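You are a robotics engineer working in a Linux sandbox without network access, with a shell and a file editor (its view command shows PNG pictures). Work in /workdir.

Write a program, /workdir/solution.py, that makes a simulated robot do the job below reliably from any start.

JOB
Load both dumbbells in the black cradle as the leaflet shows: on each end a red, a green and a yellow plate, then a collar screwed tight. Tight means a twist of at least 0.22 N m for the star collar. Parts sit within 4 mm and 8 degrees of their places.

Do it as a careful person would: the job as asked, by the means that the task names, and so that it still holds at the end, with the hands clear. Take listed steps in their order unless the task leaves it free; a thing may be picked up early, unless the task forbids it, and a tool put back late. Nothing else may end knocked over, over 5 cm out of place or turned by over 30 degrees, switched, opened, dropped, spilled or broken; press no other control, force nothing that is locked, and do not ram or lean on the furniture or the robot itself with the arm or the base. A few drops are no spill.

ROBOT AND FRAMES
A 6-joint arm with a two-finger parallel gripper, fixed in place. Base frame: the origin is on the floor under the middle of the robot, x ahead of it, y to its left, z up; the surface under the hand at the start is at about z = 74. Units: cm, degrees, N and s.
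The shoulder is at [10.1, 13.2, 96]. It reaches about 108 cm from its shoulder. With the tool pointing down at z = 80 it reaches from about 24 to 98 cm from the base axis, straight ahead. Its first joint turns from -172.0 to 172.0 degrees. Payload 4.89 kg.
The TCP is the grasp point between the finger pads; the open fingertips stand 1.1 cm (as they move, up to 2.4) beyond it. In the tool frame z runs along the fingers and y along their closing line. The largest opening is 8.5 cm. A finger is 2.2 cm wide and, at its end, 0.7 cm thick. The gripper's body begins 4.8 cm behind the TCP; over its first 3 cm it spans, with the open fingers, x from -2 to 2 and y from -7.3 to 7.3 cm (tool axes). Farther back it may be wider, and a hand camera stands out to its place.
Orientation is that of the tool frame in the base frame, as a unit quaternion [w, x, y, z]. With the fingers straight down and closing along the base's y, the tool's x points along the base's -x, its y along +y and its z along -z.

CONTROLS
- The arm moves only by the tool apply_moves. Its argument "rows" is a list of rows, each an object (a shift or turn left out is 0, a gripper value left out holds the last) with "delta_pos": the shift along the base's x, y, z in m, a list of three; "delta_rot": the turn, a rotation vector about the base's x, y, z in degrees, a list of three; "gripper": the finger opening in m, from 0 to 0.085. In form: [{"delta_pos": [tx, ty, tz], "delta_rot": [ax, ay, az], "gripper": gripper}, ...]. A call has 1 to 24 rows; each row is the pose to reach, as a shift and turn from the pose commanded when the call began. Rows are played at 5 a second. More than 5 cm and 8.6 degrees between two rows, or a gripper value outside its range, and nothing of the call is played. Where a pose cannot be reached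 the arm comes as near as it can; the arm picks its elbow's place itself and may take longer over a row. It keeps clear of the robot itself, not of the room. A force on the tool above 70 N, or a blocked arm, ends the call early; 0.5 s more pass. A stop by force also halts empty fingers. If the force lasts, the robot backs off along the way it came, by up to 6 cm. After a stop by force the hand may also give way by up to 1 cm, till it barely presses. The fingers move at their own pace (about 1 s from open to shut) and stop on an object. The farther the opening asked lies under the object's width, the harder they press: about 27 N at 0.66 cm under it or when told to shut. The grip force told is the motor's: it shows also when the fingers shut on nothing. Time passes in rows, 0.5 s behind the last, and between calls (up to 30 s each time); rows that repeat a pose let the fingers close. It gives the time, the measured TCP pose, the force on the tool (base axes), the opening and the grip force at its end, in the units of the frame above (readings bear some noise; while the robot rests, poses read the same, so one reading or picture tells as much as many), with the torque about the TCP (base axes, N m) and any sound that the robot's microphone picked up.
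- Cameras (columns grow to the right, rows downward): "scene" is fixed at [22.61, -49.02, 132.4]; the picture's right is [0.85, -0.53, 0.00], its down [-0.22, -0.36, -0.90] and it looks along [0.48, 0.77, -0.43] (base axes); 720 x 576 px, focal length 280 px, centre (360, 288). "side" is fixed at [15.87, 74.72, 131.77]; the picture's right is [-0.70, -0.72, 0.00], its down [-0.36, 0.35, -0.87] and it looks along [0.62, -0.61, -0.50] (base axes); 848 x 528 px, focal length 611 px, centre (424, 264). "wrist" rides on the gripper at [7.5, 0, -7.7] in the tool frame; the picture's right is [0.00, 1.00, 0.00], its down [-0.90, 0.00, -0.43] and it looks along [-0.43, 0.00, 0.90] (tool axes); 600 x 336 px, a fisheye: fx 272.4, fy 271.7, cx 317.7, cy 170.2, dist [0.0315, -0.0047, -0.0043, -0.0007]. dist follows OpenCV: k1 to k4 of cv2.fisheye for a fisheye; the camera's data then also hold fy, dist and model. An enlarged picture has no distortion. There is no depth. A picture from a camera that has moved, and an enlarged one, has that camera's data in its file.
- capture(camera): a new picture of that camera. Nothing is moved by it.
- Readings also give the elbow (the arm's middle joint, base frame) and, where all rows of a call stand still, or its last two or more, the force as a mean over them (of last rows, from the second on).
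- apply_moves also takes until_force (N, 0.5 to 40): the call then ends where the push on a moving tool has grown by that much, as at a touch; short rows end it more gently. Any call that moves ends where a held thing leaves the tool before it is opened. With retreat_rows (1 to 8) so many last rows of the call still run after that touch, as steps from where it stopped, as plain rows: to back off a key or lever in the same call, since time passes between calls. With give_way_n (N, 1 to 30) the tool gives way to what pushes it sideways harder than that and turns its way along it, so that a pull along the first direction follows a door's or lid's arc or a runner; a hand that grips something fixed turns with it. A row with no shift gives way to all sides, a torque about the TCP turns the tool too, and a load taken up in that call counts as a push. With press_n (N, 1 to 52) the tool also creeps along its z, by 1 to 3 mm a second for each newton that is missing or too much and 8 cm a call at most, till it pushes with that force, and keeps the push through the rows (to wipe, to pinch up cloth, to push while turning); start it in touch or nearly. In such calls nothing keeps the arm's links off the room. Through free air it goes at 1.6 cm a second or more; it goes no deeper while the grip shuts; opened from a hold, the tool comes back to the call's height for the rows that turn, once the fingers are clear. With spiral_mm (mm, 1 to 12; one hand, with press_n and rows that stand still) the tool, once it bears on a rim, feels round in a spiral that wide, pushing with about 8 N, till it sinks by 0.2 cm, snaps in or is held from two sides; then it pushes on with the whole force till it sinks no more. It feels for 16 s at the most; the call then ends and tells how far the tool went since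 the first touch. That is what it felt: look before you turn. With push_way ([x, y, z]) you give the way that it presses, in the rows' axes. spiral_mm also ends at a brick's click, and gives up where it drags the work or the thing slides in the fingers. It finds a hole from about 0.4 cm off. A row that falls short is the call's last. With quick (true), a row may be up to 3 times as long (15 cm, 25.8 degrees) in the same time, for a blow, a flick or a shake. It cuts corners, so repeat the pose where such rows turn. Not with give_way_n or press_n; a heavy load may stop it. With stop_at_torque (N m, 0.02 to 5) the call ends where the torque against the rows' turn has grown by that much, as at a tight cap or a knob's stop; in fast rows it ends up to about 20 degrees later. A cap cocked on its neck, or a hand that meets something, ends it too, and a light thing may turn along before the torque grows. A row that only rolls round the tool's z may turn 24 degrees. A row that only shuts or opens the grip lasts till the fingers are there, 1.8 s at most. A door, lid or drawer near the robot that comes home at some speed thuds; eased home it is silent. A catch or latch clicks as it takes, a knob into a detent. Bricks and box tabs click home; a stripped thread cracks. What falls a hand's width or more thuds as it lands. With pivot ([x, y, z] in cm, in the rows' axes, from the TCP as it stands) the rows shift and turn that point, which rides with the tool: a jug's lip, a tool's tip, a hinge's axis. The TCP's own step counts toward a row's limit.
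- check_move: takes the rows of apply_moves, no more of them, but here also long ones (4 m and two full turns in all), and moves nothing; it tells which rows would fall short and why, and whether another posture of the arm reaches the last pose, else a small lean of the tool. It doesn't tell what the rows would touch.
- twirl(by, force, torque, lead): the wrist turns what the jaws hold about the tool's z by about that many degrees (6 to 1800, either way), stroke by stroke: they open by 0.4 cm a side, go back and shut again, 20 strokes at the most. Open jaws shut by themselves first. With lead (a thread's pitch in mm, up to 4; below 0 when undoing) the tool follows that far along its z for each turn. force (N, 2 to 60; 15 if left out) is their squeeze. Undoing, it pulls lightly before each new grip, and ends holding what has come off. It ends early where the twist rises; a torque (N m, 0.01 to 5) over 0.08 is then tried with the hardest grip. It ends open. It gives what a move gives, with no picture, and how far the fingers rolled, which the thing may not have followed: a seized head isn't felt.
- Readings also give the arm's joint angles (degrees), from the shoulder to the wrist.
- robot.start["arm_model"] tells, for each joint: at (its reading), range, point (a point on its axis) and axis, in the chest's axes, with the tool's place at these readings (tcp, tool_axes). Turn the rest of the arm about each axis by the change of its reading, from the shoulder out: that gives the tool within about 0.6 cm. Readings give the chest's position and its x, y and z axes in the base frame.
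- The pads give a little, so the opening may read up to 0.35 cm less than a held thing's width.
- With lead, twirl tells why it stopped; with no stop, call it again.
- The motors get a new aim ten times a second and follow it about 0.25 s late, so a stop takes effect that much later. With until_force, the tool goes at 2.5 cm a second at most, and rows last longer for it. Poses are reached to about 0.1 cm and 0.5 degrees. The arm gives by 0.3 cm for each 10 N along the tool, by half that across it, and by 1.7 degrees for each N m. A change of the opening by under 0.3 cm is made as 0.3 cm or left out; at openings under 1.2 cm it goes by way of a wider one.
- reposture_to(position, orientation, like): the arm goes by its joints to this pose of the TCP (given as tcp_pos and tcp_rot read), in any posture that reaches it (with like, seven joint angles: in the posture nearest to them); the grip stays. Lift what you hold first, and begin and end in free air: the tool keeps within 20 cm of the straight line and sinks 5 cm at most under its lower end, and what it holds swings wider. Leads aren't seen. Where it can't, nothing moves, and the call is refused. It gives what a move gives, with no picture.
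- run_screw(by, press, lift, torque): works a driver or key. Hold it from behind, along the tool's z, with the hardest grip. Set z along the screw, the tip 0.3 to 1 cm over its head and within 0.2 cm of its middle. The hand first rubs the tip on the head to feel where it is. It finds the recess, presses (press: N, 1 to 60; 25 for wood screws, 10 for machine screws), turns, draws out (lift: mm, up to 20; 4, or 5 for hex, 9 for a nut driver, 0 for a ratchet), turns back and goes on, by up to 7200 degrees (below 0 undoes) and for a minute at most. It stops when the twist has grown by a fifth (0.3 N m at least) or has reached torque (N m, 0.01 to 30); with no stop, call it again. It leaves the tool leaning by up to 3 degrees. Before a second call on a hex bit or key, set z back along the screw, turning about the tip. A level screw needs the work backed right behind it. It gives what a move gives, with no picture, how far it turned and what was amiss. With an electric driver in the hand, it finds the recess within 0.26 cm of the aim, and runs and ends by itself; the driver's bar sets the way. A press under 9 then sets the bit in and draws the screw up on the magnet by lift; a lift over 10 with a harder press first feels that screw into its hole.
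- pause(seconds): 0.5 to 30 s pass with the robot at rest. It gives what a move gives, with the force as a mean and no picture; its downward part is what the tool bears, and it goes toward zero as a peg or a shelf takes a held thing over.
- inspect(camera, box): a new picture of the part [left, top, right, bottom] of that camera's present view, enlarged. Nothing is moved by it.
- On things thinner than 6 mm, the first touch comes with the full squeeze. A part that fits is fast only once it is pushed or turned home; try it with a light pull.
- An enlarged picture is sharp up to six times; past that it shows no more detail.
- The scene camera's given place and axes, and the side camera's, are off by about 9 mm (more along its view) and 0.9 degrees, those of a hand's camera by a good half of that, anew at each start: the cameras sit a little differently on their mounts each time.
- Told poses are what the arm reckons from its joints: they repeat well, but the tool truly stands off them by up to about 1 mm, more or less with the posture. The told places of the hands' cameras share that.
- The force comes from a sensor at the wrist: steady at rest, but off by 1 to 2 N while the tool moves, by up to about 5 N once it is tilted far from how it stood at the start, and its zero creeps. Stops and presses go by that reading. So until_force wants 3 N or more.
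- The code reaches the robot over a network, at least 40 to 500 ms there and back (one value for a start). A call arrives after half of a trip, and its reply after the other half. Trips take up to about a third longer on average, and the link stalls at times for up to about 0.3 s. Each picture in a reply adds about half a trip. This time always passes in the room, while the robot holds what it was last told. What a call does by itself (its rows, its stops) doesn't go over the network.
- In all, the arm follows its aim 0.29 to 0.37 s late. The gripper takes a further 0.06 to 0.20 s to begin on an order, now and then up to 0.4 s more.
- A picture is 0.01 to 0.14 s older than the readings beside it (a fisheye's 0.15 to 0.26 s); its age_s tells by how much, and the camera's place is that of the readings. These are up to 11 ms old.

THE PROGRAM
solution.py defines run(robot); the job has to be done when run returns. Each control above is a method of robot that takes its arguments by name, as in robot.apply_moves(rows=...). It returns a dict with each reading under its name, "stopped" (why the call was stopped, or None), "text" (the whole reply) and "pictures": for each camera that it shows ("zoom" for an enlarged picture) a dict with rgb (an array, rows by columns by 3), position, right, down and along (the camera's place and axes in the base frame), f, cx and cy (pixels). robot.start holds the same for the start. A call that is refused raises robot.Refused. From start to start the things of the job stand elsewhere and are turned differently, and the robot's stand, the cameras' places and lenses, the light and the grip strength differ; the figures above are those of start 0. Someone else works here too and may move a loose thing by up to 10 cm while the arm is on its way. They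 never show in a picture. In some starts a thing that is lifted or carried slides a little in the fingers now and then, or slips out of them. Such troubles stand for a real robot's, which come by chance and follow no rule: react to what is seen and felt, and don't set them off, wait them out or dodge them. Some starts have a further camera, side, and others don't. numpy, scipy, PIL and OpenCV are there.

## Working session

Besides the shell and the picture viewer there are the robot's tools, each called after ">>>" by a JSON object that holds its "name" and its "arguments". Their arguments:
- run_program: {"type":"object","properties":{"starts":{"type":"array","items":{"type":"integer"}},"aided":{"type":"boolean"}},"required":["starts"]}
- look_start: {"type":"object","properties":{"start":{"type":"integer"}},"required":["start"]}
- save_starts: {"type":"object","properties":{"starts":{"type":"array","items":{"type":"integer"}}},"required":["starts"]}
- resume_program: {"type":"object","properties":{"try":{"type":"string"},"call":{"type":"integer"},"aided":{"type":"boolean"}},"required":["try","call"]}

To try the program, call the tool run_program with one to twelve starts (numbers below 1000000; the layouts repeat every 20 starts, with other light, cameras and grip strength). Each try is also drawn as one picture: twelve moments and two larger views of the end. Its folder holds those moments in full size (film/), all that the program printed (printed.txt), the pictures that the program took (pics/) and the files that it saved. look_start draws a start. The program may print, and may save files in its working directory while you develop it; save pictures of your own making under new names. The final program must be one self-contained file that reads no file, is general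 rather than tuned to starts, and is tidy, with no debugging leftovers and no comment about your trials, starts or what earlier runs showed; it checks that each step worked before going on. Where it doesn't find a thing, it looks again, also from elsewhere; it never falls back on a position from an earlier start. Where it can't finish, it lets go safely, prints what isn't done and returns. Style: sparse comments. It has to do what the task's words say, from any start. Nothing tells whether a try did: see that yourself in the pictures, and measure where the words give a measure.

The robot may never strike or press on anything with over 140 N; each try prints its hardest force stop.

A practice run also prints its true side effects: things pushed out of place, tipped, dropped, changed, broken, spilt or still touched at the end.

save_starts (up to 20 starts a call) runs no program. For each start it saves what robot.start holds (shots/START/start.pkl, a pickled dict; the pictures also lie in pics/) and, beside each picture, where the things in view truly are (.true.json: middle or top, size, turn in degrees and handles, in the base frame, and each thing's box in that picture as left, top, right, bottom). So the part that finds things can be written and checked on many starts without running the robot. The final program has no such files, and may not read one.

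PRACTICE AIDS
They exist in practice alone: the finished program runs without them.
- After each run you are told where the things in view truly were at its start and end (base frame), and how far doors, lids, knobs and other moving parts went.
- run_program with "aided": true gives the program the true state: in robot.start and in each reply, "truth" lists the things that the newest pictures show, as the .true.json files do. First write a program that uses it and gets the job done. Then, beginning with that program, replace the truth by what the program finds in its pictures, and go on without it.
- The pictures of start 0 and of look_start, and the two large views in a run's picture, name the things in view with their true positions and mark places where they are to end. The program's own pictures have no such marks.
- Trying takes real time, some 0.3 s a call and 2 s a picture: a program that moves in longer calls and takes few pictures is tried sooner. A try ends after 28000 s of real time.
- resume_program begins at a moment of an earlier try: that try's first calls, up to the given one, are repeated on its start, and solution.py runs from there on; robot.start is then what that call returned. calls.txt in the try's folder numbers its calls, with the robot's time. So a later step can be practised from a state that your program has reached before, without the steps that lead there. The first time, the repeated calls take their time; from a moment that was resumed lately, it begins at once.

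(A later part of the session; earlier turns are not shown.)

```bash
cd /workdir && cat src/e_arm.py src/f_room.py
```

```text
# ---------------------------------------------------------------- arm

SHORT = 'the arm fell short'


def fingertip(opening):
    """How far the fingertips stand beyond the TCP."""
    return 2.4 - 5.7 * (1 - np.sqrt(1 - ((opening / 2 - 0.62) / 5.7) ** 2))


def hand(yaw, lean=0.0, roll=0.0):
    """Tool axes: fingers down, leaning so that the camera rises (lean) or sideways (roll)."""
    return rot(Z, yaw) @ rot(Y, lean) @ rot(X, roll) @ DOWN


def split_yaw(R):
    _, _, z, w = Rotation.from_matrix(R @ DOWN).as_quat()
    yaw = wrap(np.degrees(2 * np.arctan2(z, w)), 360)
    return yaw, Rotation.from_matrix(rot(Z, -yaw) @ R @ DOWN).as_rotvec()


def off_seam(R):
    """R, turned a little if its yaw is so near half a turn that the wrist might unwind the wrong way."""
    yaw = split_yaw(R)[0]
    return rot(Z, np.clip(yaw, -176, 176) - yaw) @ R


def blend(a, b, t):
    """Orientation between a and b that never winds the wrist through its back."""
    (yaw_a, swing_a), (yaw_b, swing_b) = split_yaw(a), split_yaw(b)
    swing = Rotation.from_rotvec(swing_a + t * (swing_b - swing_a)).as_matrix()
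    return rot(Z, yaw_a + t * (yaw_b - yaw_a)) @ swing @ DOWN


class Kinematics:
    def __init__(self, start):
        model = start['arm_model']
        self.used = [i for i, axis in enumerate(model['axis']) if np.any(axis)]
        chest = np.array(start['chest axes'], float).T
        origin = np.array(start['chest position'], float)
        self.zero = np.array(model['at'])[self.used]
        self.low, self.high = np.array(model['range'])[self.used].T + [[3], [-3]]
        self.points = np.array(model['point'])[self.used] @ chest.T + origin
        self.axes = np.array([unit(chest @ model['axis'][i]) for i in self.used])
        self.tcp, self.tool = chest @ model['tcp'] + origin, chest @ np.array(model['tool_axes']).T

    def forward(self, q):
        turns = Rotation.from_rotvec(self.axes * (q - self.zero)[:, None], degrees=True).as_matrix()
        R, t, points, axes = np.eye(3), np.zeros(3), [], []
        for turn, point, axis in zip(turns, self.points, self.axes):
            points.append(R @ point + t)
            axes.append(R @ axis)
            R, t = R @ turn, t + R @ (point - turn @ point)
        return R @ self.tcp + t, R @ self.tool, np.array(points), np.array(axes)

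    def inverse(self, p, R, q):
        last = np.inf
        for count in range(40):
            tcp, tool, points, axes = self.forward(q)
            error = np.r_[p - tcp, 30 * np.radians(turn_between(tool, R))]
            size = np.linalg.norm(error)
            if size < 0.05:
                return q
            if count > 8 and size > 0.97 * last:
                break
            J, last = np.r_[np.cross(axes, tcp - points).T, 30 * axes.T], size
            step = np.degrees(np.linalg.solve(J.T @ J + 0.5 * np.eye(len(q)), J.T @ error))
            q = np.clip(q + step * min(1, 25 / abs(step).max()), self.low, self.high)
        return None

    def posture(self, p, R, q=None):
        """Joint angles for a pose in the base frame, or None where it is out of easy reach; q is a guess."""
        if q is None:
            q, swing = self.zero.copy(), np.degrees(np.arctan2(p[1], p[0]) - np.arctan2(self.tcp[1], self.tcp[0]))
            q[0] += swing
            q[-1] += swing - split_yaw(R)[0] + split_yaw(self.tool)[0]
        q = self.inverse(p, R, q)
        return q if q is not None and q[0] > MAST_HEADING and q[2] < 148 and 15 < q[4] < 165 else None


class Arm:
    """Moves the tool in the bench frame. p and R are the pose aimed at, at and axes the measured one."""

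    def __init__(self, robot):
        self.robot, self.frame, self.eye, self.fault = robot, Frame(), np.zeros(6), None
        self.kinematics = Kinematics(robot.start)
        self.read(robot.start)
        self.sync()

    def read(self, reply):
        self.reply = reply
        w, x, y, z = reply['tcp_rot']
        self.at = self.frame.local(reply['tcp_pos'])
        self.axes = self.frame.R.T @ Rotation.from_quat([x, y, z, w]).as_matrix()
        self.force = np.array(reply.get('mean force', reply['wrist_force'])) @ self.frame.R
        self.torque = np.array(reply['ft_torque']) @ self.frame.R
        self.opening = reply['gripper_width']

    def sync(self):
        self.p, self.R = self.at.copy(), self.axes.copy()

    def use_frame(self, frame):
        self.frame = frame
        self.read(self.reply)
        self.sync()

    def joints(self, p, R, guess=None):
        return self.kinematics.posture(self.frame.world(p), self.frame.R @ R, guess)

    def row(self, p, R, opening=None):
        row = {'delta_pos': (self.frame.R @ (p - self.p) / 100).tolist(),
               'delta_rot': (self.frame.R @ turn_between(self.R, R)).tolist()}
        return row if opening is None else {**row, 'gripper': opening / 100}

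    def play(self, poses, **options):
        """Plays (p, R, opening) poses; tells whether all of them ran, and keeps why not in fault."""
        for first in range(0, len(poses), 24):
            chunk = poses[first:first + 24]
            try:
                self.read(self.robot.apply_moves(rows=[self.row(*pose) for pose in chunk], **options))
                short = any(key.startswith('out of reach') for key in self.reply)
                self.fault = self.reply['stopped'] or (SHORT if short else None)
            except self.robot.Refused as refusal:
                self.fault = f'a move was refused: {refusal}'
            if self.fault:
                self.sync()
                return False
            self.p, self.R = chunk[-1][:2]
        return True

    def line(self, start, end, opening=None, step=4.0):
        """Rows from one (p, R) to another, easing in and out."""
        (p0, R0), (p1, R1) = start, end
        turn = sum(np.linalg.norm(turn_between(blend(R0, R1, t), blend(R0, R1, t + 0.25)))
                   for t in (0, 0.25, 0.5, 0.75))
        length = max(np.linalg.norm(p1 - p0) / step, turn / 7.5)
        count = int(np.ceil(length + (1.5 if length > 1.5 else 1e-6)))
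        speed = np.minimum(np.minimum(np.arange(count) + 1, count - np.arange(count)) / 2, 1)
        return [(p0 + t * (p1 - p0), blend(R0, R1, t), opening) for t in np.cumsum(speed) / speed.sum()]

    def move(self, p=None, R=None, opening=None, step=4.0, rest=0, **options):
        end = self.p if p is None else np.array(p, float), self.R if R is None else R
        poses = self.line((self.p, self.R), end, opening, step)
        return self.play(poses + poses[-1:] * rest, **options)

    def go(self, p=None, R=None, opening=None, step=4.0, rest=1):
        """A move through free air."""
        if not self.move(p, R, opening, step, rest):
            raise Trouble(self.fault)
        self.sync()

    def inward(self, p):
        return unit((self.frame.local(self.kinematics.points[0]) - p) * (1, 1, 0))

    def overhead(self, p, R, height=SAFE_Z):
        """The point above p, drawn in toward the robot as far as reach demands."""
        for pull in range(0, 13, 2):
            point = vec(*p[:2], max(height, p[2])) + pull * self.inward(p)
            if self.joints(point, R) is not None:
                return point
        return vec(*p[:2], max(height, p[2]))

    def can_follow(self, stops):
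        """Whether the arm can go from one (p, R) to the next without stretching out more than at the ends."""
        q, elbows = None, []
        for a, b in zip(stops, stops[1:]):
            for p, R, _ in self.line(a, b)[::2]:
                q = self.joints(p, R, q)
                if q is None:
                    return False
                elbows.append(q[2])
        return min(elbows) >= min(25, elbows[0] - 3, elbows[-1] - 3)

    def route(self, start, end):
        """Stops between two (p, R): by way of points nearer to the robot, or of an upright hand, where need be."""
        (p0, R0), (p1, R1) = start, end
        for upright in (False, True):
            for pull in (0, 7, 14, 21):
                a, b = p0 + pull * self.inward(p0), p1 + pull * self.inward(p1)
                middle = [(a, hand(split_yaw(R0)[0])), (b, hand(split_yaw(R1)[0]))] * upright
                stops = [(a, R0)] * (pull > 0) + middle + [(b, R1)] * (pull > 0) + [end]
                if self.can_follow([start, *stops]):
                    return stops
        return [end]

    def can_go(self, path, R):
        """Whether the robot's own check passes the way from here to a point overhead, and on along a path."""
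        stops = [(self.overhead(self.p, self.R), self.R)]
        stops += self.route(stops[0], (path[0], R))
        poses = [pose for a, b in zip(stops, stops[1:]) for pose in self.line(a, b)]
        rows = [self.row(*pose) for pose in poses[::len(poses) // 18 + 1] + [(p, R) for p in path]]
        for before, row in zip(rows, rows[1:]):
            turn = np.array(row['delta_rot'])
            if np.linalg.norm(turn - before['delta_rot']) > 180:
                row['delta_rot'] = (turn - 360 * unit(turn)).tolist()
        try:
            return 'would fall short' not in self.robot.check_move(rows=rows)
        except self.robot.Refused:
            return False

    def cross(self, p, R, opening=None, step=4.0, rest=0):
        stops = self.route((self.p, self.R), (p, R))
        for stop in stops:
            self.go(*stop, opening, step, rest if stop is stops[-1] else 0)

    def rise(self, height=SAFE_Z):
        if self.p[2] < height - 1:
            self.go(self.overhead(self.p, self.R, height), rest=0)

    def travel(self, p, R, opening=None, height=SAFE_Z, rest=1):
        """Up, across and down to a pose."""
        self.rise(height)
        if p[2] < height - 1:
            self.cross(self.overhead(p, R, height), R, opening)
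            self.go(p, R, opening, rest=rest)
        else:
            self.cross(p, R, opening, rest=rest)

    def unwind(self):
        """Goes by the joints, well above everything, to the usual posture."""
        with suppress(Trouble):
            self.rise(32)
        p, R, like = self.frame.world(HOME), self.frame.R @ DOWN, np.zeros(len(self.reply['joint angles']))
        q = self.kinematics.posture(p, R)
        like[self.kinematics.used] = self.kinematics.zero if q is None else q
        quaternion = np.roll(Rotation.from_matrix(R).as_quat(), 1)
        with suppress(self.robot.Refused):
            self.read(self.robot.reposture_to(position=p.tolist(), orientation=quaternion.tolist(), like=like.tolist()))
        self.sync()

    def grip(self, opening):
        self.play([(self.p, self.R, opening)] * 4)

    def press(self, p, limit, step):
        """Moves toward p till something pushes back with about the limit; gives that push."""
        start, R, way, free = self.p, self.R, unit(p - self.p), self.force.copy()
        push, touched = 0.0, False
        for _ in range(20):
            left = (p - self.p) @ way
            if push > 0.7 * limit or left < 0.02:
                break
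            if touched or push > 0.3 * limit:
                touched = False
                if not self.move(self.p + way * min(left, (limit - push) / STIFFNESS + 0.02), rest=2):
                    raise Trouble(self.fault)
            elif not self.move(p, step=step, rest=2, until_force=limit):
                if 'as was asked' not in self.fault:
                    raise Trouble(self.fault)
                self.p, self.R, touched = start + way * ((self.at - start) @ way), R, True
            push = float((free - self.force) @ way)
        return push

    def shove(self, way, distance, limit):
        """Pushes what the tool touches on by a distance, unless that takes more force than the limit."""
        start, free = self.at, self.force
        for _ in range(10):
            left = distance - (self.at - start) @ way
            note('shove', left, self.force - free)  #dbg
            if left < 0.04 or (free - self.force) @ way > limit or not self.move(self.p + way * min(left, 0.2), rest=2):
                return

    def view(self, box=None):
        """A new wrist picture, whole or enlarged."""
        if box is None:
            picture = self.robot.capture(camera='wrist')['pictures']['wrist']
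        else:
            picture = self.robot.inspect(camera='wrist', box=box)['pictures']['zoom']
        return View(picture, self.frame, self.eye, placed(finger_parts(self.opening), self.at, self.axes))


# ---------------------------------------------------------------- room for the hand

def hand_balls(R, opening):
    """Balls (x, y, z, radius) round the TCP that cover a gripper with the axes R, and its camera."""
    w, tip = opening / 2, fingertip(opening)
    half = [(x, w + 0.35, z, 0.5) for x in (-0.7, 0.7) for z in tip - np.arange(0.4, 3.8, 0.8)]
    half += [(x, y, z, r) for x in (-0.7, 0.7) for y, z, r in (
        (w + 1.0, tip - 4.2, 1.0), (w + 2.0, tip - 5.3, 1.2), (4.2 + 0.35 * w, -5.4, 1.7), (4.6 + 0.25 * w, -8, 1.8))]
    body = [(0, 0, z, 4.5) for z in (-9.5, -13, -16.5, -20)] + [(8.2, 0, -9.2, 3), (5, 0, -12, 2.5), (-5, 0, -10, 2)]
    balls = np.array(half + [(x, -y, z, r) for x, y, z, r in half] + body)
    return np.c_[balls[:, :3] @ R.T, balls[:, 3]]


def wrist_balls(arm, q):
    """Balls that cover the wrist joints and the forearm, in the bench frame."""
    tcp, tool, points, axes = arm.kinematics.forward(q)
    last = tcp - 24.2 * tool[:, 2]
    middle = last + axes[4] * ((points[3] - last) @ axes[4])
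    first = middle + axes[3] * (((points[0] - middle) @ axes[3]))
    elbow = points[2] + axes[3] * ((first - points[2]) @ axes[3])
    links = ((tcp - 20 * tool[:, 2], last), (last, middle), (middle, first), (first, (first + elbow) / 2))
    centres = np.concatenate([np.linspace(a, b + 1.5 * unit(b - a), 5) for a, b in links])
    return np.c_[arm.frame.local(centres), np.full(len(centres), 4.7)]


def rim_balls(radius, centre, axes):
    return np.c_[lathe([(0, radius - 0.5)], 20) @ axes.T + centre, np.full(20, 0.5)]


def swept(balls, path):
    steps = [p for a, b in zip(path, path[1:]) for p in np.linspace(a, b, int(np.linalg.norm(b - a) / 1.5) + 2)]
    return np.concatenate([balls + (*p, 0) for p in steps or path])


def planes(parts):
    return [np.unique(ConvexHull(part).equations.round(4), axis=0) for part in parts]


class Room:
    """Convex obstacles, and how far the arm keeps from them. The fingers may come down to the floors."""

    def __init__(self, arm, parts, floors):
        self.arm, self.hulls, self.floors = arm, planes(parts), planes(floors)

    def gap(self, balls):
        def nearest(balls, hulls):
            return min(((balls[:, :3] @ hull[:, :3].T + hull[:, 3]).max(1) - balls[:, 3]).min(initial=np.inf)
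                       for hull in hulls)

        return min(nearest(balls[balls[:, 3] > 1.1], self.floors), nearest(balls, self.hulls))

    def hand_gap(self, path, R, opening, least_ball=0.0):
        balls = hand_balls(R, opening)
        return self.gap(swept(balls[balls[:, 3] > least_ball], path))

    def clearance(self, path, R, opening, least_ball=0.0):
        """Least gap along a path of TCP positions; minus infinity where the arm can't follow it."""
        gap = self.hand_gap(path, R, opening, least_ball)
        for p in path:
            q = self.arm.joints(p, R)
            if q is None:
                return -np.inf
            gap = min(gap, self.gap(wrist_balls(self.arm, q)))
        return gap


@dataclass
class Grasp:
    """The tool's pose, the part's centre in the tool frame, the opening, and the point to come from."""
    p: np.ndarray
    R: np.ndarray
    hold: np.ndarray
    opening: float
    near: np.ndarray


def best_grasp(room, centre, options, enough=1.5, shift=None, load=None):
    """The roomiest of the options (R, hold, opening, way back, cost), and its gap less its cost.

    With a shift, the hand also has to go that way before it leaves. A load's balls leave with the hand."""
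    best, worth = None, -np.inf
    for R, hold, opening, way, cost in sorted(options, key=lambda option: option[-1]):
        if worth >= enough - cost:
            break
        R = off_seam(R)
        p = centre - R @ hold
        if room.hand_gap([p], R, opening) > max(0.15, worth + cost):
            near = p + 9 * way
            path = [room.arm.overhead(near, R), near, p] + ([] if shift is None else [p + shift, near + shift])
            gap = room.clearance(path, R, opening)
            if load is not None:
                gap = min(gap, room.gap(swept(load, [3 * way, 9 * way, path[0] - p])))
            if gap > 0.15 and min(gap, enough) - cost > worth and room.arm.can_go(path, R):
                best, worth = Grasp(p, R, hold, opening, near), min(gap, enough) - cost
    return best, worth


def collar_grasp(room, centre, options, enough=1.5):
    return best_grasp(room, centre, options, enough, load=rim_balls(COLLAR_TIPS / 2, centre, FLAT))


def bar_options(yaw):
    for turn in (90, -90):
        for roll in (0, 8, -8, 16, -16):
            for opening in (5.5, 4.2):
                sink = (opening / 2 + 0.7) * np.sin(np.radians(abs(roll)))
                hold = vec(0, 0, fingertip(2.8) - (BAR_LYING_Z - 0.5 - sink))
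                yield hand(wrap(yaw + turn, 360), 0, roll), hold, opening, Z, abs(roll) / 40 + (5.5 - opening) / 8


def collar_hold(lean):
    """Centre of a collar in the tool frame, when a finger's low corner just clears the table."""
    R = hand(0, lean)
    corner = vec(-1.1 if lean >= 0 else 1.1, 0, fingertip(COLLAR_TIPS))
    aside = 1.1 * (1 - abs(lean) / 45) * (-1 if lean >= 0 else 1)
    return corner + vec(aside, 0, COLLAR_H / 2 - 0.3) @ R


def collar_options(yaw, leans, turns, openings, prefer=0.0):
    for lean, turn, opening in product(leans, turns, openings):
        heading = wrap(yaw + turn, 360)
        cost = abs(heading - prefer) / 900 + (abs(lean) - abs(leans[0])) / 300 + (openings[0] - opening)
        R = hand(heading, lean)
        for way in (Z, -R[:, 2])[:1 + (abs(lean) > 20)]:
            yield R, collar_hold(lean), opening, way, cost + 0.1 * (way is not Z) + 0.3 * (turn % 30 > 0)


def mounting_options(yaw, prefer=0.0):
    return collar_options(yaw, [COLLAR_LEAN], range(30, 360, 60), [7.0], prefer)


def moving_options(yaw):
    return collar_options(yaw, (0, 15, -15, 30, -28, 45, 55), range(0, 360, 15), (7.0, 6.6))


def fingertip_options(depth):
    """Ways to set the shut fingertips with their lower corner at a depth under a point."""
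    leans, rolls = (25, 40, 48, 55, 62, -25, 12, -12, 0), (0, 6, -6, 12, -12)
    for yaw, lean, roll in product(range(-165, 166, 15), leans, rolls):
        R = hand(yaw, lean, roll)
        hold = vec(-np.clip(lean / 25, -1.1, 1.1), 0, fingertip(0)) + depth * Z @ R
        for way in (Z, -R[:, 2])[:1 + (abs(lean) > 20)]:
            yield R, hold, 0, way, (abs(lean - 30) + abs(roll)) / 150


def plate_hold(plate, tilt, shallow=0.0):
    """Centre of a plate in the tool frame, when it hangs under the middle of the pads of a tilted hand."""
    return 0.9 * Z + rot(Y, tilt) @ Z * (plate.tips + 1.5 + shallow)


def pinch_options(plate, axes):
    """Ways to take a plate by its faces, however it stands."""
    for flip, angle in product((0, 180), range(0, 360, 10)):
        R = axes @ rot(Z, flip) @ rot(Y, angle)
        for skew, shallow in product((25, 40, 0, -30), (0, 0.5, 1)) if R[2, 2] < 0.1 else ():
            cost = abs(skew - 25) / 120 + shallow / 3 + abs(split_yaw(R)[0]) / 900 + (1 + R[2, 2]) / 3
            yield R, plate_hold(plate, skew, shallow), plate.thick + 1.6, -R[:, 2], cost


def wall_options(plate, axes):
    """Ways to take a lying plate with one finger in its bore and the other outside its rim."""
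    up = axes[:, 1] * np.sign(axes[2, 1])
    slant = Rotation.align_vectors([up], [Z])[0].as_matrix()
    depth = fingertip(plate.radius - 0.8) - plate.thick / 2 + 0.25
    for yaw, side in product(range(-150, 151, 15), (-1, 1)) if up[2] >= LYING else ():
        hold = vec(0, side * (plate.radius + 0.85) / 2, depth)
        yield slant @ hand(yaw), hold, plate.radius + 0.15, up, abs(yaw) / 400
```

```bash
cd /workdir && sed -n 316,452p src/h_job.py
```

```text
        else:
            lower(min(heights, key=heights.get))
        self.release(5.5)
        arm.go(arm.p + 7 * Z)
        self.bench.check_bar(x, 0.3)
        if x not in self.bench.cradled:
            raise Trouble('a bar does not lie in the cradle')
        self.seated.add(x)

    def shift_bar(self, x):
        """Lifts a bar that may ride on the cradle with a flange, and lays it in again."""
        arm, R, hold = self.arm, hand(90), vec(0, 0, 0.7)
        p = vec(x, self.bench.cradled.pop(x), AXIS_Z + 0.3) - R @ hold
        self.seated.discard(x)
        arm.travel(p + 5 * Z, R, 5.5)
        self.take(p, R, BAR_WIDTHS)
        self.lower_bar(x, hold)

    # ------------------------------------------------------------ plates

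    def plan_tilt(self, plate, end, centre=None, hold=None):
        """The least tilt of the hand that serves the bar, and the rack too if a centre in it is given."""
        room, (x, side), best = self.bench.room(centre), end, (-np.inf, None)
        path = [vec(x, side * 15.2, 13 + plate.radius), vec(x, side * 15.2, AXIS_Z)]
        if centre is not None:
            path = [centre, vec(*centre[:2], 13 + plate.radius), *path]
        for tilt in range(12, 43, 5):
            R = hand(0, -tilt)
            offset = R @ (plate_hold(plate, tilt) if hold is None else hold)
            along = [path[-1] - offset, vec(x, side * plate.release, AXIS_Z) - offset]
            gap = min(room.clearance([p - offset for p in path], R, 3.0),
                      room.clearance(along, R, plate.thick + 0.7, 1.5), 0.5)
            if gap > best[0] + 0.05:
                best = gap, tilt
        note('plate plan', centre, best)  #dbg
        if best[1] is None:
            raise Trouble(f'a {plate.colour} plate is out of reach')
        return best[1]

    def fetch_racked(self, plate, end):
        """Lifts a plate out of a rack; gives its centre in the tool frame."""
        arm, bench = self.arm, self.bench
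        choices = [(np.sign(p[1]) != end[1], abs(p[1]), k) for k, (kind, p) in enumerate(bench.racked) if kind == plate]
        if not choices:
            raise Trouble(f'a {plate.colour} plate was not found')
        k = min(choices)[-1]
        centre = bench.racked[k][1]
        bench.doubted = [centre]
        tilt = self.plan_tilt(plate, end, centre)
        R, hold = hand(0, -tilt), plate_hold(plate, tilt)
        arm.travel(vec(*centre[:2], 9.5 + plate.radius) - R @ hold, R, 3.0, 20, rest=2)
        now, axes, found = fit_plate([arm.view()], plate, centre, np.eye(3), [0.7, 0.7, 0.05, 3, 2], (9, 6, 4, 3, 2))
        note('racked', centre, now, turn_between(np.eye(3), axes), found)  #dbg
        if found < 0.4 or axes[1, 1] < 0.98:
            raise Trouble(f'a {plate.colour} plate does not stand in its slot')
        arm.go(now + (plate.radius - plate.tips + 1.5) * Z - R @ hold)
        self.take(now - R @ hold, R, plate.widths)
        bench.doubted = []
        bench.racked.pop(k)
        arm.go(vec(*now[:2], 13 + plate.radius) - R @ hold, step=2)
        return hold

    def plan_pinch(self, plate, centre, axes, collars=True):
        room = self.bench.room(centre, collars=collars, more=[self.bench.table()])
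        options = [(R, *rest, cost + sum(np.linalg.norm(turn_between(R, old)) < 25 for old in self.missed))
                   for R, *rest, cost in pinch_options(plate, axes)]
        return best_grasp(room, centre, options, 0.8)[0]

    def approach_plate(self, plate, centre, axes, grasp, short):
        """Goes to a little short of a grasp and looks again; gives by how much the plate is off."""
        arm = self.arm
        arm.travel(grasp.near, grasp.R, grasp.opening, rest=0)
        arm.go(grasp.p + short * unit(grasp.near - grasp.p), step=2, rest=2)
        now, _, found = fit_plate([arm.view()], plate, centre, axes, [0.15, 0.15, 0.15, 1, 1], (8, 6, 4, 3, 2))
        note('plate again', centre, now, found, truth=(arm, 'plate'))  #dbg
        if found < 0.25 or np.linalg.norm(now - centre) > 1:
            raise Trouble(f'a {plate.colour} plate has been moved')
        return now - centre

    def fetch_stray(self, k, end, grasp):
        """Lifts a plate that stands in no slot by its faces; gives its centre in the tool frame."""
        arm, bench = self.arm, self.bench
        plate, centre, axes = bench.strays[k]
        free_above = bench.room(centre).gap(swept(rim_balls(plate.radius, centre, axes), [2 * Z, 12 * Z])) > -0.3
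        note('pinch', grasp.p, split_yaw(grasp.R), grasp.hold, free_above)  #dbg
        shift = self.approach_plate(plate, centre, axes, grasp, plate.radius - plate.tips + 1.5)
        arm.go(arm.p + shift)
        self.missed.append(grasp.R)
        self.take(grasp.p + shift, grasp.R, plate.widths)
        self.missed.clear()
        bench.strays.pop(k)
        arm.go(arm.overhead(arm.p + 12 * Z, arm.R, 0) if free_above else grasp.near + Z, step=1.5)
        R = hand(0, -self.plan_tilt(plate, end, hold=grasp.hold))
        arm.rise(28)
        arm.cross(arm.overhead(arm.p, R, 28), R, step=3)
        return grasp.hold

    def edge_spot(self, plate, centre, hold, collars=True):
        """Where a plate can overhang the table's edge and be gripped, and the pose that lays it there."""
        room, (edge, slope) = self.bench.room(centre, collars=collars), self.bench.edge
        options = [(R, hold, *rest) for R, _, *rest in wall_options(plate, FLAT)]
        for y in sorted(range(-40, 41, 2), key=lambda y: abs(y + 30)):
            spot = vec(edge + slope * y + OVERHANG_MARGIN, y, plate.thick / 2)
            if room.gap(rim_balls(plate.radius, spot, FLAT)) > 0.6 and self.plan_pinch(plate, spot, FLAT, collars):
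                there, _ = best_grasp(room, spot, options, 0.8)
                if there:
                    return spot, there
        return None, None

    def make_way(self, k, place):
        """Moves collar k away, and not to the place that a plate needs."""
        self.bench.kept_free = [place]
        self.bring_out_collar(k)

    def clear_edge(self, plate, centre, hold):
        """Moves a collar away from the stretch of the table's edge that a plate needs."""
        bench, (spot, _) = self.bench, self.edge_spot(plate, centre, hold, collars=False)
        if spot is None or not bench.lying_collars:
            raise Trouble('there is no room on the edge of the table')
        self.make_way(int(np.argmin([np.linalg.norm(p - spot) for p in bench.lying_collars])), spot)

    def bring_out_plate(self, k):
        """Rolls or draws a plate toward the open; a collar that is in the way goes first."""
        bench = self.bench
        plate, centre, axes = stray = bench.strays.pop(k)
        if abs(axes[2, 1]) < LYING:
            grasp, shift = self.plan_roll(bench.room(centre, collars=False), plate, centre, axes)
        else:
            grasp, shift = self.plan_drag(bench.room(centre, collars=False), centre, axes, plate.radius, plate.thick)
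        bench.strays.append(stray)
        balls = np.r_[swept(rim_balls(plate.radius, centre, axes), [0 * shift, shift]),
                      swept(hand_balls(grasp.R, 0), [grasp.near, grasp.p, grasp.p + shift, grasp.near + shift])]
        for i, p in enumerate(bench.lying_collars):
            if (np.linalg.norm(balls[:, :3] - p, axis=1) - balls[:, 3]).min() < COLLAR_TIPS / 2:
                return self.make_way(i, centre + shift)
        self.drag(centre, grasp, shift)
```

```bash
cd /workdir && cat src/a_base.py src/g_bench.py src/z_run.py
```

```text
"""Loads two dumbbells in their cradle: bars, red, green and yellow plates, then the collars.

Lengths are in cm, angles in degrees. All work is done in the bench frame: its origin is on the
table top under the middle of the cradle, x points away from the robot and y runs along the bars.
"""
from collections import Counter
from contextlib import suppress
from dataclasses import dataclass
from itertools import product

import cv2
import numpy as np
from scipy import ndimage, stats
from scipy.spatial import ConvexHull
from scipy.spatial.transform import Rotation

X, Y, Z = np.eye(3)
DOWN, FLAT = np.diag([-1.0, 1.0, -1.0]), np.array([X, Z, -Y]).T
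TABLE_GUESS = 74.0
CAMERA_AT = np.array([7.5, 0.0, -7.7])
CAMERA_TILT, MAST_HEADING = 25.5, -103.0
WIDE_ZOOM, PLATE_ZOOM, COLLAR_ZOOM = [190, 0, 446, 230], [198, 76, 438, 336], [208, 116, 428, 336]
HOME = np.array([-18.0, 0.0, 32.0])
SAFE_Z, COLLAR_LEAN, STIFFNESS = 23.0, 55.0, 55.0

BAR_X, AXIS_Z = 7.0, 10.5
BAR_HALF, FLANGE_D, BAR_LYING_Z = 13.1, 6.8, 2.1
BAR_WIDTHS, COLLAR_WIDTHS = (2.3, 3.1), (4.8, 6.1)
RACK_X, RACK_Y, RACK_FLOOR = 7.5, (19.5, 41.5), 0.6
WORK_Y, OVERHANG_MARGIN, LYING = 43.0, 1.1, 0.75
COLLAR_H, COLLAR_TIPS, COLLAR_SEAT, CLEAR = 1.8, 5.75, 11.5, 15.0
PITCH, TIGHT = 0.6, 0.22


@dataclass(frozen=True)
class Plate:
    """seat and release are distances from a bar's middle; tips is how near the fingertips come to the centre."""
    colour: str
    radius: float
    thick: float
    seat: float
    release: float
    tips: float

    @property
    def widths(self):
        return self.thick - 0.4, self.thick + 0.3


RED = Plate('red', 5.75, 1.4, 7.5, 7.5, 2.8)
GREEN = Plate('green', 4.95, 1.3, 8.85, 11.0, 2.4)
YELLOW = Plate('yellow', 3.95, 1.1, 10.05, 11.9, 1.8)
PLATES = (RED, GREEN, YELLOW)
ENDS = [(x, side) for side in (1, -1) for x in (BAR_X, -BAR_X)]


class Trouble(Exception):
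    """A step did not work out."""


def vec(*values):
    return np.array(values, float)


def unit(v):
    return v / (np.linalg.norm(v) + 1e-12)


def rot(axis, degrees):
    return Rotation.from_rotvec(unit(np.asarray(axis, float)) * degrees, degrees=True).as_matrix()


def turn_between(a, b):
    return Rotation.from_matrix(b @ a.T).as_rotvec(degrees=True)


def wrap(angle, period):
    return (angle + period / 2) % period - period / 2


class Frame:
    def __init__(self, origin=(0, 0, TABLE_GUESS), yaw=0.0):
        self.origin, self.yaw, self.R = np.array(origin, float), yaw, rot(Z, yaw)

    def local(self, p):
        return (np.asarray(p, float) - self.origin) @ self.R

    def world(self, p):
        return np.asarray(p, float) @ self.R.T + self.origin

    def moved(self, shift, yaw=0.0):
        return Frame(self.world(shift), self.yaw + yaw)


# ---------------------------------------------------------------- what stands where

def look_pose(target, distance, yaw, tilt):
    R = hand(yaw, CAMERA_TILT - 11 - tilt)
    return target + distance * rot(Z, yaw) @ rot(Y, -tilt) @ Z - R @ CAMERA_AT, R


def distinct(spotted, apart):
    """The best of (score, position, ...) items that lie close together, best first."""
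    kept = []
    for item in sorted(spotted, key=lambda item: -item[0]):
        if all(np.linalg.norm(item[1] - other[1]) > apart for other in kept):
            kept.append(item)
    return kept


class Bench:
    """Looks at the bench and keeps track of the parts."""
    PLACES = [(-3, -30), (10, 0), (-14, 0), (-3, 30), (-16, 30), (-16, -30), (16, -30), (0, -14), (0, 14), (16, 30),
              (0, -8, 90, 42), (0, 8, -90, 42)]

    def __init__(self, arm):
        self.arm, self.wood, self.leaflet, self.edge, self.free = arm, None, None, None, None
        self.lying_bars, self.lying_collars, self.racked, self.doubted, self.strays = [], [], [], [], []
        self.cradled, self.loaded, self.collared, self.kept_free = {}, {end: {} for end in ENDS}, [], []

    def look(self, target, distance, yaw=0, tilt=15, box=None):
        for more, share in product(range(0, 41, 8), (1, 0.6, 0.3)):
            p, R = look_pose(vec(*target), distance, yaw * share, tilt + more)
            if self.arm.joints(p, R) is not None:
                self.arm.travel(p, R, 8.5, min(SAFE_Z, p[2]), rest=2)
                return self.arm.view(box)
        raise Trouble('a place is out of sight')

    def rebase(self, views, shift, yaw):
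        self.arm.use_frame(self.arm.frame.moved(shift, yaw))
        for view in views:
            view.rebase(shift, yaw)
            view.mount(self.arm.eye)

    def refine(self, views, reaches):
        shift, yaw, self.arm.eye, found = calibrate(views, self.arm.eye, reaches)
        self.rebase(views, shift, yaw)
        note('calibrated', self.arm.frame.origin, self.arm.frame.yaw, self.arm.eye, found)  #dbg
        if found < 0.6:
            raise Trouble('the cradle was not made out')

    def locate(self, pictures):
        """Sets the bench frame and the camera's mounting, and takes stock."""
        arm = self.arm
        score, frame = find_bench(pictures)
        if score < 0.004:
            raise Trouble('the cradle and its racks were not seen')
        arm.use_frame(frame)
        views = [self.look((0, 0, 0), 45, box=WIDE_ZOOM)]
        x, y, z, yaw = rough_cradle(views[0])[1]
        self.rebase(views, (x, y, z), yaw)
        for yaw, tilt in ((90, 40), (70, 10), (0, 45), (-70, 10), (-90, 40)):
            views.append(self.look((0, 0, 5), 33, yaw, tilt, WIDE_ZOOM))
        self.refine(views, (36, 28, 20, 14, 9, 6, 4, 3, 2))
        wide = []
        for x, y in self.PLACES[:4]:
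            wide.append(self.look((x, y, 0), 39))
            if y == 0:
                views.append(arm.view(WIDE_ZOOM))
        self.refine(views + wide, (5, 4, 3, 2, 2))
        self.wood = table_warmth(wide[2])
        self.edge = find_table_edge(wide[2], self.wood)
        score, foot, yaw = find_leaflet(wide[1], self.wood)
        self.leaflet = (foot, yaw) if score > 0.5 else (vec(15, 0, 0), 0)
        note('edge, leaflet', self.edge, self.leaflet)  #dbg
        self.survey(wide)

    def look_round(self):
        """Looks to either side and ahead from high over the table; gives the picture that shows the bench best."""
        arm, pictures = self.arm, []
        arm.use_frame(Frame())
        arm.eye = np.zeros(6)
        for yaw in (-30, 30, 0):
            arm.travel(rot(Z, yaw) @ vec(58, 0, 40), hand(yaw), 8.5, rest=2)
            pictures.append(arm.robot.capture(camera='wrist')['pictures']['wrist'])
        return max(pictures, key=lambda picture: find_bench([picture])[0])

    def survey(self, views=()):
        """Takes stock of all parts, looking from more places while some are missing."""
        for x in (BAR_X, -BAR_X):
            if x not in self.cradled:
                self.check_bar(x)
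        for side in (1, -1) if len(self.cradled) == 2 else ():
            self.check_stacks(side)
        views = list(views) or [self.look((x, y, 0), 39) for x, y in self.PLACES[:4]]
        self.check_racks({-1: views[0], 1: views[3]})
        self.strays, bars, collars, examined = [], [], [], []
        want_bars, want_collars = 2 - len(self.cradled), 4 - len(self.collared)
        for k, (x, y, *slant) in enumerate(self.PLACES):
            if k >= len(views):
                views.append(self.look((x, y, 0), 34 if slant else 39, *slant))
            collars += spot_collars(views[k], self.wood, self.fixtures(self.cradled))
            collars = distinct(collars, 4)[:want_collars]
            bars = distinct(bars + spot_bars(views[k], self.wood), 10)[:want_bars] if want_bars else []
            if k >= 3:
                self.find_strays(views, examined)
                sure = sum(score > 0.45 for score, _, _ in collars)
                if len(bars) == want_bars and sure == want_collars and not any(map(self.missing, PLATES)):
                    break
        self.lying_bars = [(p, yaw) for _, p, yaw in bars]
        self.lying_collars = [p for _, p, _ in collars]
        self.free = np.max([Plan(view, self.wood, 0).table for view in views], 0)
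        note('racks', [(a.colour[0], p[1]) for a, p in self.racked])  #dbg
        note('stock', bars, collars)  #dbg

    def check_racks(self, views):
        """Notes the plates in the slots; one that is hidden now is kept till a close look finds it gone."""
        seen = [(plate, p) for side, plate in product(views, PLATES) for _, p in spot_plates(views[side], plate, side)]
        hidden = [(plate, p) for plate, p in self.racked if all(abs(p[1] - other[1]) > 1.5 for _, other in seen)]
        self.racked = [(plate, p) for plate, p in seen + hidden
                       if all(np.linalg.norm(p - place) > 1.5 for place in self.doubted)]
        self.doubted = []

    def plates(self):
        """Every plate that is accounted for, as (plate, centre, axes)."""
        loaded = [(plate, vec(x, side * out, AXIS_Z - 0.1)) for (x, side), stack in self.loaded.items()
                  for plate, out in stack.items()]
        return [(plate, p, np.eye(3)) for plate, p in loaded + self.racked] + self.strays

    def missing(self, plate):
        return sum(kind == plate for kind, _, _ in self.plates()) < len(ENDS)

    def plate_parts(self, kinds=PLATES):
        return [plate_part(plate, 24) @ axes.T + p for plate, p, axes in self.plates() if plate in kinds]

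    def fixtures(self, bars):
        racks = [box((RACK_X, side * 30.5, 1.5), (8, 26.6, 3)) for side in (-1, 1)]
        return cradle_parts() + racks + [part for x in bars for part in placed(bar_parts(), (x, 0, AXIS_Z))]

    def find_strays(self, views, examined):
        for plate in filter(self.missing, PLATES):
            for _, place in distinct(spot_strays(views, plate, self.plate_parts([plate])), 5)[:3]:
                note('stray?', plate, _, place)  #dbg
                if self.missing(plate) and all(np.linalg.norm(place - p) > 3 for p in examined):
                    examined.append(place)
                    self.examine(plate, place)

    def examine(self, plate, place):
        """Looks at a place from three sides, and notes the plate that lies, leans or stands there."""
        views = []
        for yaw, tilt in ((70, 38), (0, 10), (-70, 38)):
            with suppress(Trouble):
                views.append(self.look((*place[:2], 3), 36, yaw, tilt, WIDE_ZOOM))
        if len(views) < 2:
            return
        cover = self.plate_parts() + self.fixtures(self.cradled)
        p, axes = pose_stray(views, plate, place, self.plate_parts([plate]), cover)
        p, axes, found = fit_plate(views, plate, p, axes, [1, 1, 1, 8, 8], (12, 8, 5, 3, 2), self.plate_parts([plate]))
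        note('examined', plate, p, axes[:, 1], found)  #dbg
        if found > (0.4 if p[1] > -WORK_Y else 0.55):
            self.strays.append((plate, p, axes))

    def table(self):
        x, slope = self.edge
        return np.array([(front, y, z) for y in (-90, 90) for front in (x + slope * y, 60) for z in (-3.5, 0)])

    def room(self, without=None, finished=False, collars=True, more=()):
        """The obstacles of now or of the time when the collars go on, but for the thing at one place."""
        def other(p):
            return without is None or np.linalg.norm(p - without) > 1

        foot, yaw = self.leaflet
        board = np.array([(x, y, z) for x, z in ((0, 0), (13.5, 27), (20, 0)) for y in (-22, 22)])
        parts = self.fixtures((BAR_X, -BAR_X) if finished else self.cradled) + placed([board], foot, rot(Z, yaw))
        parts, floors = [*parts, *more], [self.table()]
        (parts if without is None or without[1] > -WORK_Y else floors).append(box((0, -WORK_Y - 17, 2.5), (46, 30, 5)))
        parts += [collar_part() @ FLAT + p for p in self.lying_collars if collars and other(p)]
        for x, side in ENDS if finished else self.collared:
            parts.append(collar_part() + (x, side * COLLAR_SEAT, AXIS_Z))
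        if finished:
            parts += [plate_part(plate, 16) + (x, side * plate.seat, AXIS_Z) for x, side in ENDS for plate in PLATES]
        else:
            parts += [plate_part(plate, 16) @ axes.T + p for plate, p, axes in self.plates() if other(p)]
            parts += [part for p, yaw in self.lying_bars if other(p) for part in placed(bar_parts(), p, rot(Z, yaw))]
        return Room(self.arm, parts, floors)

    def free_spots(self):
        """Bare places on the front of the table, the roomiest first."""
        room, spots = ndimage.distance_transform_edt(self.free > 0.5) * Plan.cell, []
        for (i, x), (j, y) in product(list(enumerate(Plan.xs))[::4], list(enumerate(Plan.ys))[::4]):
            spot = vec(x, y, COLLAR_H / 2)
            apart = min([np.linalg.norm(spot - p) for p in self.lying_collars], default=np.inf)
            clear = all(np.linalg.norm(spot - p) > 15 for p in self.kept_free)
            if x < 0 and abs(y) < 40 and room[i, j] > 4.5 and apart > 9 and clear:
                spots.append((min(room[i, j], 7.5) + 0.2 * min(apart, 15) - 0.02 * abs(y) - 0.1 * abs(x + 16), spot))
        return [p for _, p in distinct(spots, 3)]

    def refind_collar(self, k):
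        """Looks for collar k round its last place; gives its position and yaw."""
        old, others = self.lying_collars[k], self.lying_collars[:k] + self.lying_collars[k + 1:]
        for heading, tilt in ((0, 8), (60, 23), (90, 38), (45, 38), (0, 38)):
            view = self.look(old, 30, -heading * np.sign(old[1]), tilt)
            seen = spot_collars(view, self.wood, self.fixtures(self.cradled))
            note('collar', seen)  #dbg
            seen = [(found - np.linalg.norm(p - old) / 100, p, yaw) for found, p, yaw in seen
                    if np.linalg.norm(p - old) < 14 and all(np.linalg.norm(p - other) > 3 for other in others)]
            if seen:
                _, self.lying_collars[k], yaw = distinct(seen, 3)[0]
                return self.lying_collars[k], yaw
        raise Trouble('a collar is not where it was')

    def refind_bar(self):
        """Looks for the next bar round its last place; gives its position and yaw."""
        old, yaw = self.lying_bars[0]
        view = self.look(old, 30, wrap(yaw, 180))
        for _, p, yaw in distinct(spot_bars(view, self.wood), 10):
            if np.linalg.norm(p - old) < 14:
                p, yaw, found = fit_lying(view, self.wood, bar_shine(), p, yaw, (7, 5, 3, 2, 2))
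                note('bar', p, yaw, found)  #dbg
                if found > 0.5:
                    self.lying_bars[0] = p, yaw
                    return p, yaw
        raise Trouble('a bar is not where it was')

    def check_bar(self, x, least=0.42):
        """Notes whether a bar lies in the cradle at x, and about how far along it lies off its place."""
        view, best = self.look((x, 0, AXIS_Z), 22, tilt=8), least
        self.cradled.pop(x, None)
        for y in (0, 0.8, -0.8, 1.6, -1.6, 2.4, -2.4):
            p, yaw, found = fit_lying(view, self.wood, bar_shine(), vec(x, y, AXIS_Z), 0, (7, 5, 3, 2), cradle_parts())
            if found > best and abs(p[0] - x) < 0.6 and abs(yaw) < 3:
                best, self.cradled[x] = found + 0.03, p[1]
            note('cradled', x, p, yaw, found)  #dbg

    def check_stacks(self, side):
        """Notes which plates sit on the bars' ends of one side, and how far out."""
        view = self.look((0, side * 9.5, AXIS_Z), 30, tilt=12, box=WIDE_ZOOM)
        for x in (BAR_X, -BAR_X):
            before, self.loaded[x, side] = self.loaded[x, side], {}
            for plate in PLATES:
                p = spot_on_bar(view, plate, x, side)
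                p, _, found = fit_plate([view], plate, p, np.eye(3), [0.3, 0.5, 0.1, 2, 2], (8, 5, 3, 2))
                note('stack', x, side, plate.colour, p, found)  #dbg
                if found < (0.35 if plate in before else 0.55):
                    break
                self.loaded[x, side][plate] = side * p[1]


def run(robot):
    robot = SPY.attach(robot)  #dbg
    job = Job(robot)
    try:
        job.work(list(robot.start['pictures'].values()))
    except Trouble as trouble:
        job.let_go()
        print(f'Not done: {job.undone()}; {trouble}.')
    else:
        print('Both dumbbells are loaded and their collars are tight.')
    SPY.finish(job)  #dbg
```

```bash
cd /workdir && ls runs/038_start84 && grep -v "shot\|cradled\|racks\| stack\|stock" runs/038_start84/log.txt | cut -c1-220 | head -70; cat dev/ex19_body.py
```

```text
calls.txt
film
film.png
log.txt
pics
printed.txt
replies.txt
shot_000.pkl
shot_001.pkl
shot_002.pkl
shot_003.pkl
shot_004.pkl
shot_005.pkl
shot_006.pkl
shot_007.pkl
shot_008.pkl
shot_009.pkl
shot_010.pkl
shot_011.pkl
shot_012.pkl
shot_013.pkl
shot_014.pkl
shot_015.pkl
shot_016.pkl
shot_017.pkl
shot_018.pkl
shot_019.pkl
shot_020.pkl
shot_021.pkl
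shot_022.pkl
shot_023.pkl
shot_024.pkl
shot_025.pkl
shot_026.pkl
shot_027.pkl
shot_028.pkl
shot_029.pkl
shot_030.pkl
shot_031.pkl
shot_032.pkl
shot_033.pkl
shot_034.pkl
shot_035.pkl
shot_036.pkl
shot_037.pkl
shot_038.pkl
shot_039.pkl
shot_040.pkl
shot_041.pkl
shot_042.pkl
shot_043.pkl
shot_044.pkl
shot_045.pkl
shot_046.pkl
shot_047.pkl
shot_048.pkl
shot_049.pkl
shot_050.pkl
shot_051.pkl
shot_052.pkl
shot_053.pkl
shot_054.pkl
shot_055.pkl
shot_056.pkl
shot_057.pkl
shot_058.pkl
shot_059.pkl
shot_060.pkl
shot_061.pkl
shot_062.pkl
shot_063.pkl
shot_064.pkl
shot_065.pkl
shot_066.pkl
shot_067.pkl
shot_068.pkl
shot_069.pkl
shot_070.pkl
shot_071.pkl
shot_072.pkl
shot_073.pkl
shot_074.pkl
shot_075.pkl
shot_076.pkl
solution.py
start.pkl
  18  814.7 stray? yellow 0.75 [6.00 -17.00 1.00]
  24  831.1 examined yellow [7.29 -15.96 2.45] [-0.01 0.43 0.90] 0.68
  24  831.1 STEP load_plate (yellow (7.00 -1))
  27  836.9 collar ((0.54 [-16.98 -5.87 0.90] -1.55) (0.62 [-4.89 -15.05 0.90] 28.27))
  32  836.9 grasp [-5.08 -15.35 2.52] (58.27 [0.00 -0.49 0.00]) [-2.22 -3.59 7.95] 7.00
  36  845.9 collar again [-4.89 -15.05 0.90] [-4.73 -14.78 0.90] 1.95 0.54
  39  852.2 take 5.80 [-0.01 0.13 0.70]
  47  868.0 set down [-16.18 -25.31 2.52] [0.01 -0.06 0.09]
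  49  872.0 STEP load_plate (yellow (7.00 -1))
  50  872.0 drag [7.29 -15.96 2.45] [-6.76 1.81 0.00] (75.00 [0.00 -0.21 0.00])
  75  919.6 stray? yellow 0.76 [3.50 -17.50 1.00]
  81  936.0 examined yellow [1.91 -15.30 1.39] [-0.12 0.10 0.99] 0.72
  81  936.0 STEP load_plate (yellow (7.00 -1))
  85  936.0 drag [1.91 -15.30 1.39] [-8.66 -5.00 0.00] (-122.19 [0.09 0.70 -0.00])
 106  983.6 stray? yellow 0.75 [-3.00 -18.50 1.00]
 112  999.7 examined yellow [-1.28 -17.11 0.68] [-0.01 -0.02 1.00] 0.75
 112  999.7 STEP load_plate (yellow (7.00 -1))
 119  999.7 wall [-1.30 -19.54 2.65] (0.00 [0.02 -0.01 0.00]) [0.00 2.40 2.02] [-22.98 -30.00 0.55] (0.00 [0.00 0.00 0.00])
 123 1010.9 plate again [-1.28 -17.11 0.68] [-1.30 -17.09 0.71] 0.99 T bench [-1.26 -17.00 0.51] tool [0.01 2.53 6.18] yaw -123.0 tilt 0
 126 1017.7 feel_in [0.00 0.00 0.00] 1.40 1.10 [0.39 -0.30 -0.36]
 127 1019.6 wall grip 3.28 [0.68 1.81 0.20]
 136 1037.2 set down [-22.98 -32.40 2.57] [0.01 -0.03 0.21]
 145 1054.6 examined yellow [-28.92 -11.42 4.44] [-0.94 0.33 0.10] 0.02
 157 1073.8 stray? yellow 0.67 [22.00 7.50 1.00]
 163 1088.3 examined yellow [7.59 2.78 4.27] [-0.56 0.83 -0.07] 0.01
 163 1088.3 stray? yellow 0.65 [21.50 17.50 3.50]
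 169 1099.9 examined yellow [29.52 26.81 7.71] [0.76 0.19 0.62] 0.02
 169 1099.9 stray? yellow 0.58 [15.00 34.50 1.00]
 175 1111.2 examined yellow [7.31 37.14 3.83] [-0.95 0.29 0.11] 0.00
 177 1114.4 stray? yellow 0.90 [12.50 35.50 1.00]
 177 1114.4 stray? yellow 0.67 [22.00 7.50 1.00]
 177 1114.4 stray? yellow 0.65 [21.50 17.50 3.50]
 179 1120.2 stray? yellow 0.90 [12.50 35.50 1.00]
 179 1120.2 stray? yellow 0.86 [14.00 3.00 1.00]
 185 1132.8 examined yellow [7.22 0.61 1.44] [-0.00 0.05 1.00] 0.09
 185 1132.8 stray? yellow 0.67 [19.50 -19.50 1.00]
 191 1144.3 examined yellow [6.98 -22.60 4.64] [-0.79 -0.25 -0.56] 0.00
 193 1148.4 stray? yellow 0.90 [12.50 35.50 1.00]
 193 1148.4 stray? yellow 0.86 [14.00 3.00 1.00]
 193 1148.4 stray? yellow 0.67 [19.50 -19.50 1.00]
 195 1152.3 stray? yellow 0.90 [12.50 35.50 1.00]
 195 1152.3 stray? yellow 0.86 [14.00 3.00 1.00]
 195 1152.3 stray? yellow 0.67 [19.50 -19.50 1.00]
 197 1156.5 stray? yellow 0.90 [12.50 35.50 1.00]
 197 1156.5 stray? yellow 0.86 [14.00 3.00 1.00]
 197 1156.5 stray? yellow 0.67 [19.50 -19.50 1.00]
 199 1160.4 stray? yellow 0.90 [12.50 35.50 1.00]
 199 1160.4 stray? yellow 0.86 [14.00 3.00 1.00]
 199 1160.4 stray? yellow 0.67 [19.50 -19.50 1.00]
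 201 1165.5 stray? yellow 0.90 [12.50 35.50 1.00]
 201 1165.5 stray? yellow 0.86 [14.00 3.00 1.00]
 201 1165.5 stray? yellow 0.79 [15.50 -4.00 1.00]
 208 1177.4 examined yellow [15.92 -2.03 0.64] [-0.02 -0.00 1.00] 0.75
 214 1189.9 examined green [-1.36 -47.00 3.59] [-0.03 -0.56 0.83] 0.17
 220 1203.7 examined red [-11.04 -48.52 5.49] [-0.97 0.01 -0.25] 0.14
 226 1217.5 examined red [-19.27 -47.50 6.00] [0.99 0.01 0.12] 0.14
 232 1229.3 examined yellow [-5.20 -64.43 5.11] [-0.74 0.66 0.15] 0.03
def tip_drops(job, rng, kinds):
    arm=job.arm; feel=job.feel_in; st={'n':set()}
    def feel2(way,depth,enough,*a):
        if job.taken is not None:
            w=job.taken[2]; kind='collar' if w==COLLAR_WIDTHS else [p.colour for p in PLATES if p.widths==w][0]
            key=(kind,round(arm.p[0]/7),int(np.sign(arm.p[1])))
            if kind in kinds and key not in st['n'] and (kind=='collar' or key[1]>0 or rng.random()<0.5):
                st['n'].add(key)
                arm.go(arm.p+way*rng.uniform(0,0.9 if kind!='collar' else 0.5)); arm.grip(arm.opening+0.6)
                arm.read(arm.robot.pause(seconds=2)); arm.grip(0); note('CHAOS drop',kind,arm.p); raise Trouble('dropped on purpose')
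        return feel(way,depth,enough,*a)
    job.feel_in=feel2

def run(robot):
    clock=robot.start.get('clock',0)
    robot = SPY.attach(robot)
    if clock>0:
        s,cal,el=TABLE[min(TABLE,key=lambda t:abs(t-clock))]; robot.start=dict(s)
    job = Job(robot); b=job.bench
    try:
        if clock>0:
            job.arm.read(robot.pause(seconds=0.5)); job.arm.use_frame(Frame(cal[:3],cal[3])); job.arm.eye=vec(*cal[4:10])
            b.edge=tuple(el[:2]); b.leaflet=(vec(*el[2:5]),el[5]); b.cradled={7.0:0,-7.0:0}; job.seated={7.0,-7.0}; job.let_go()
            b.wood=table_warmth(b.look((-14,0,0),39)); b.survey()
            for _ in range(12):
                step=job.next_step()
                if not step or not b.strays: break
                job.attempt(*step)
            if job.next_step()[0]!=job.load_plate: job.attempt(*job.next_step())
            b.survey()
            for plate,p in ((GREEN,(-3.5,-48,1)),(RED,(-11,-49,1)),(RED,(-17,-49,1)),(YELLOW,(0,-52,1))): b.examine(plate,vec(*p))
            return
        seed=int(np.asarray(robot.start['pictures']['wrist']['rgb']).sum())
        tip_drops(job,np.random.default_rng(seed),KINDS)
        job.work(list(robot.start['pictures'].values()))
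    except Trouble as trouble:
        job.let_go()
        print(f'Not done: {job.undone()}; {trouble}.')
    else:
        print('Both dumbbells are loaded and their collars are tight.')
    SPY.finish(job)
```

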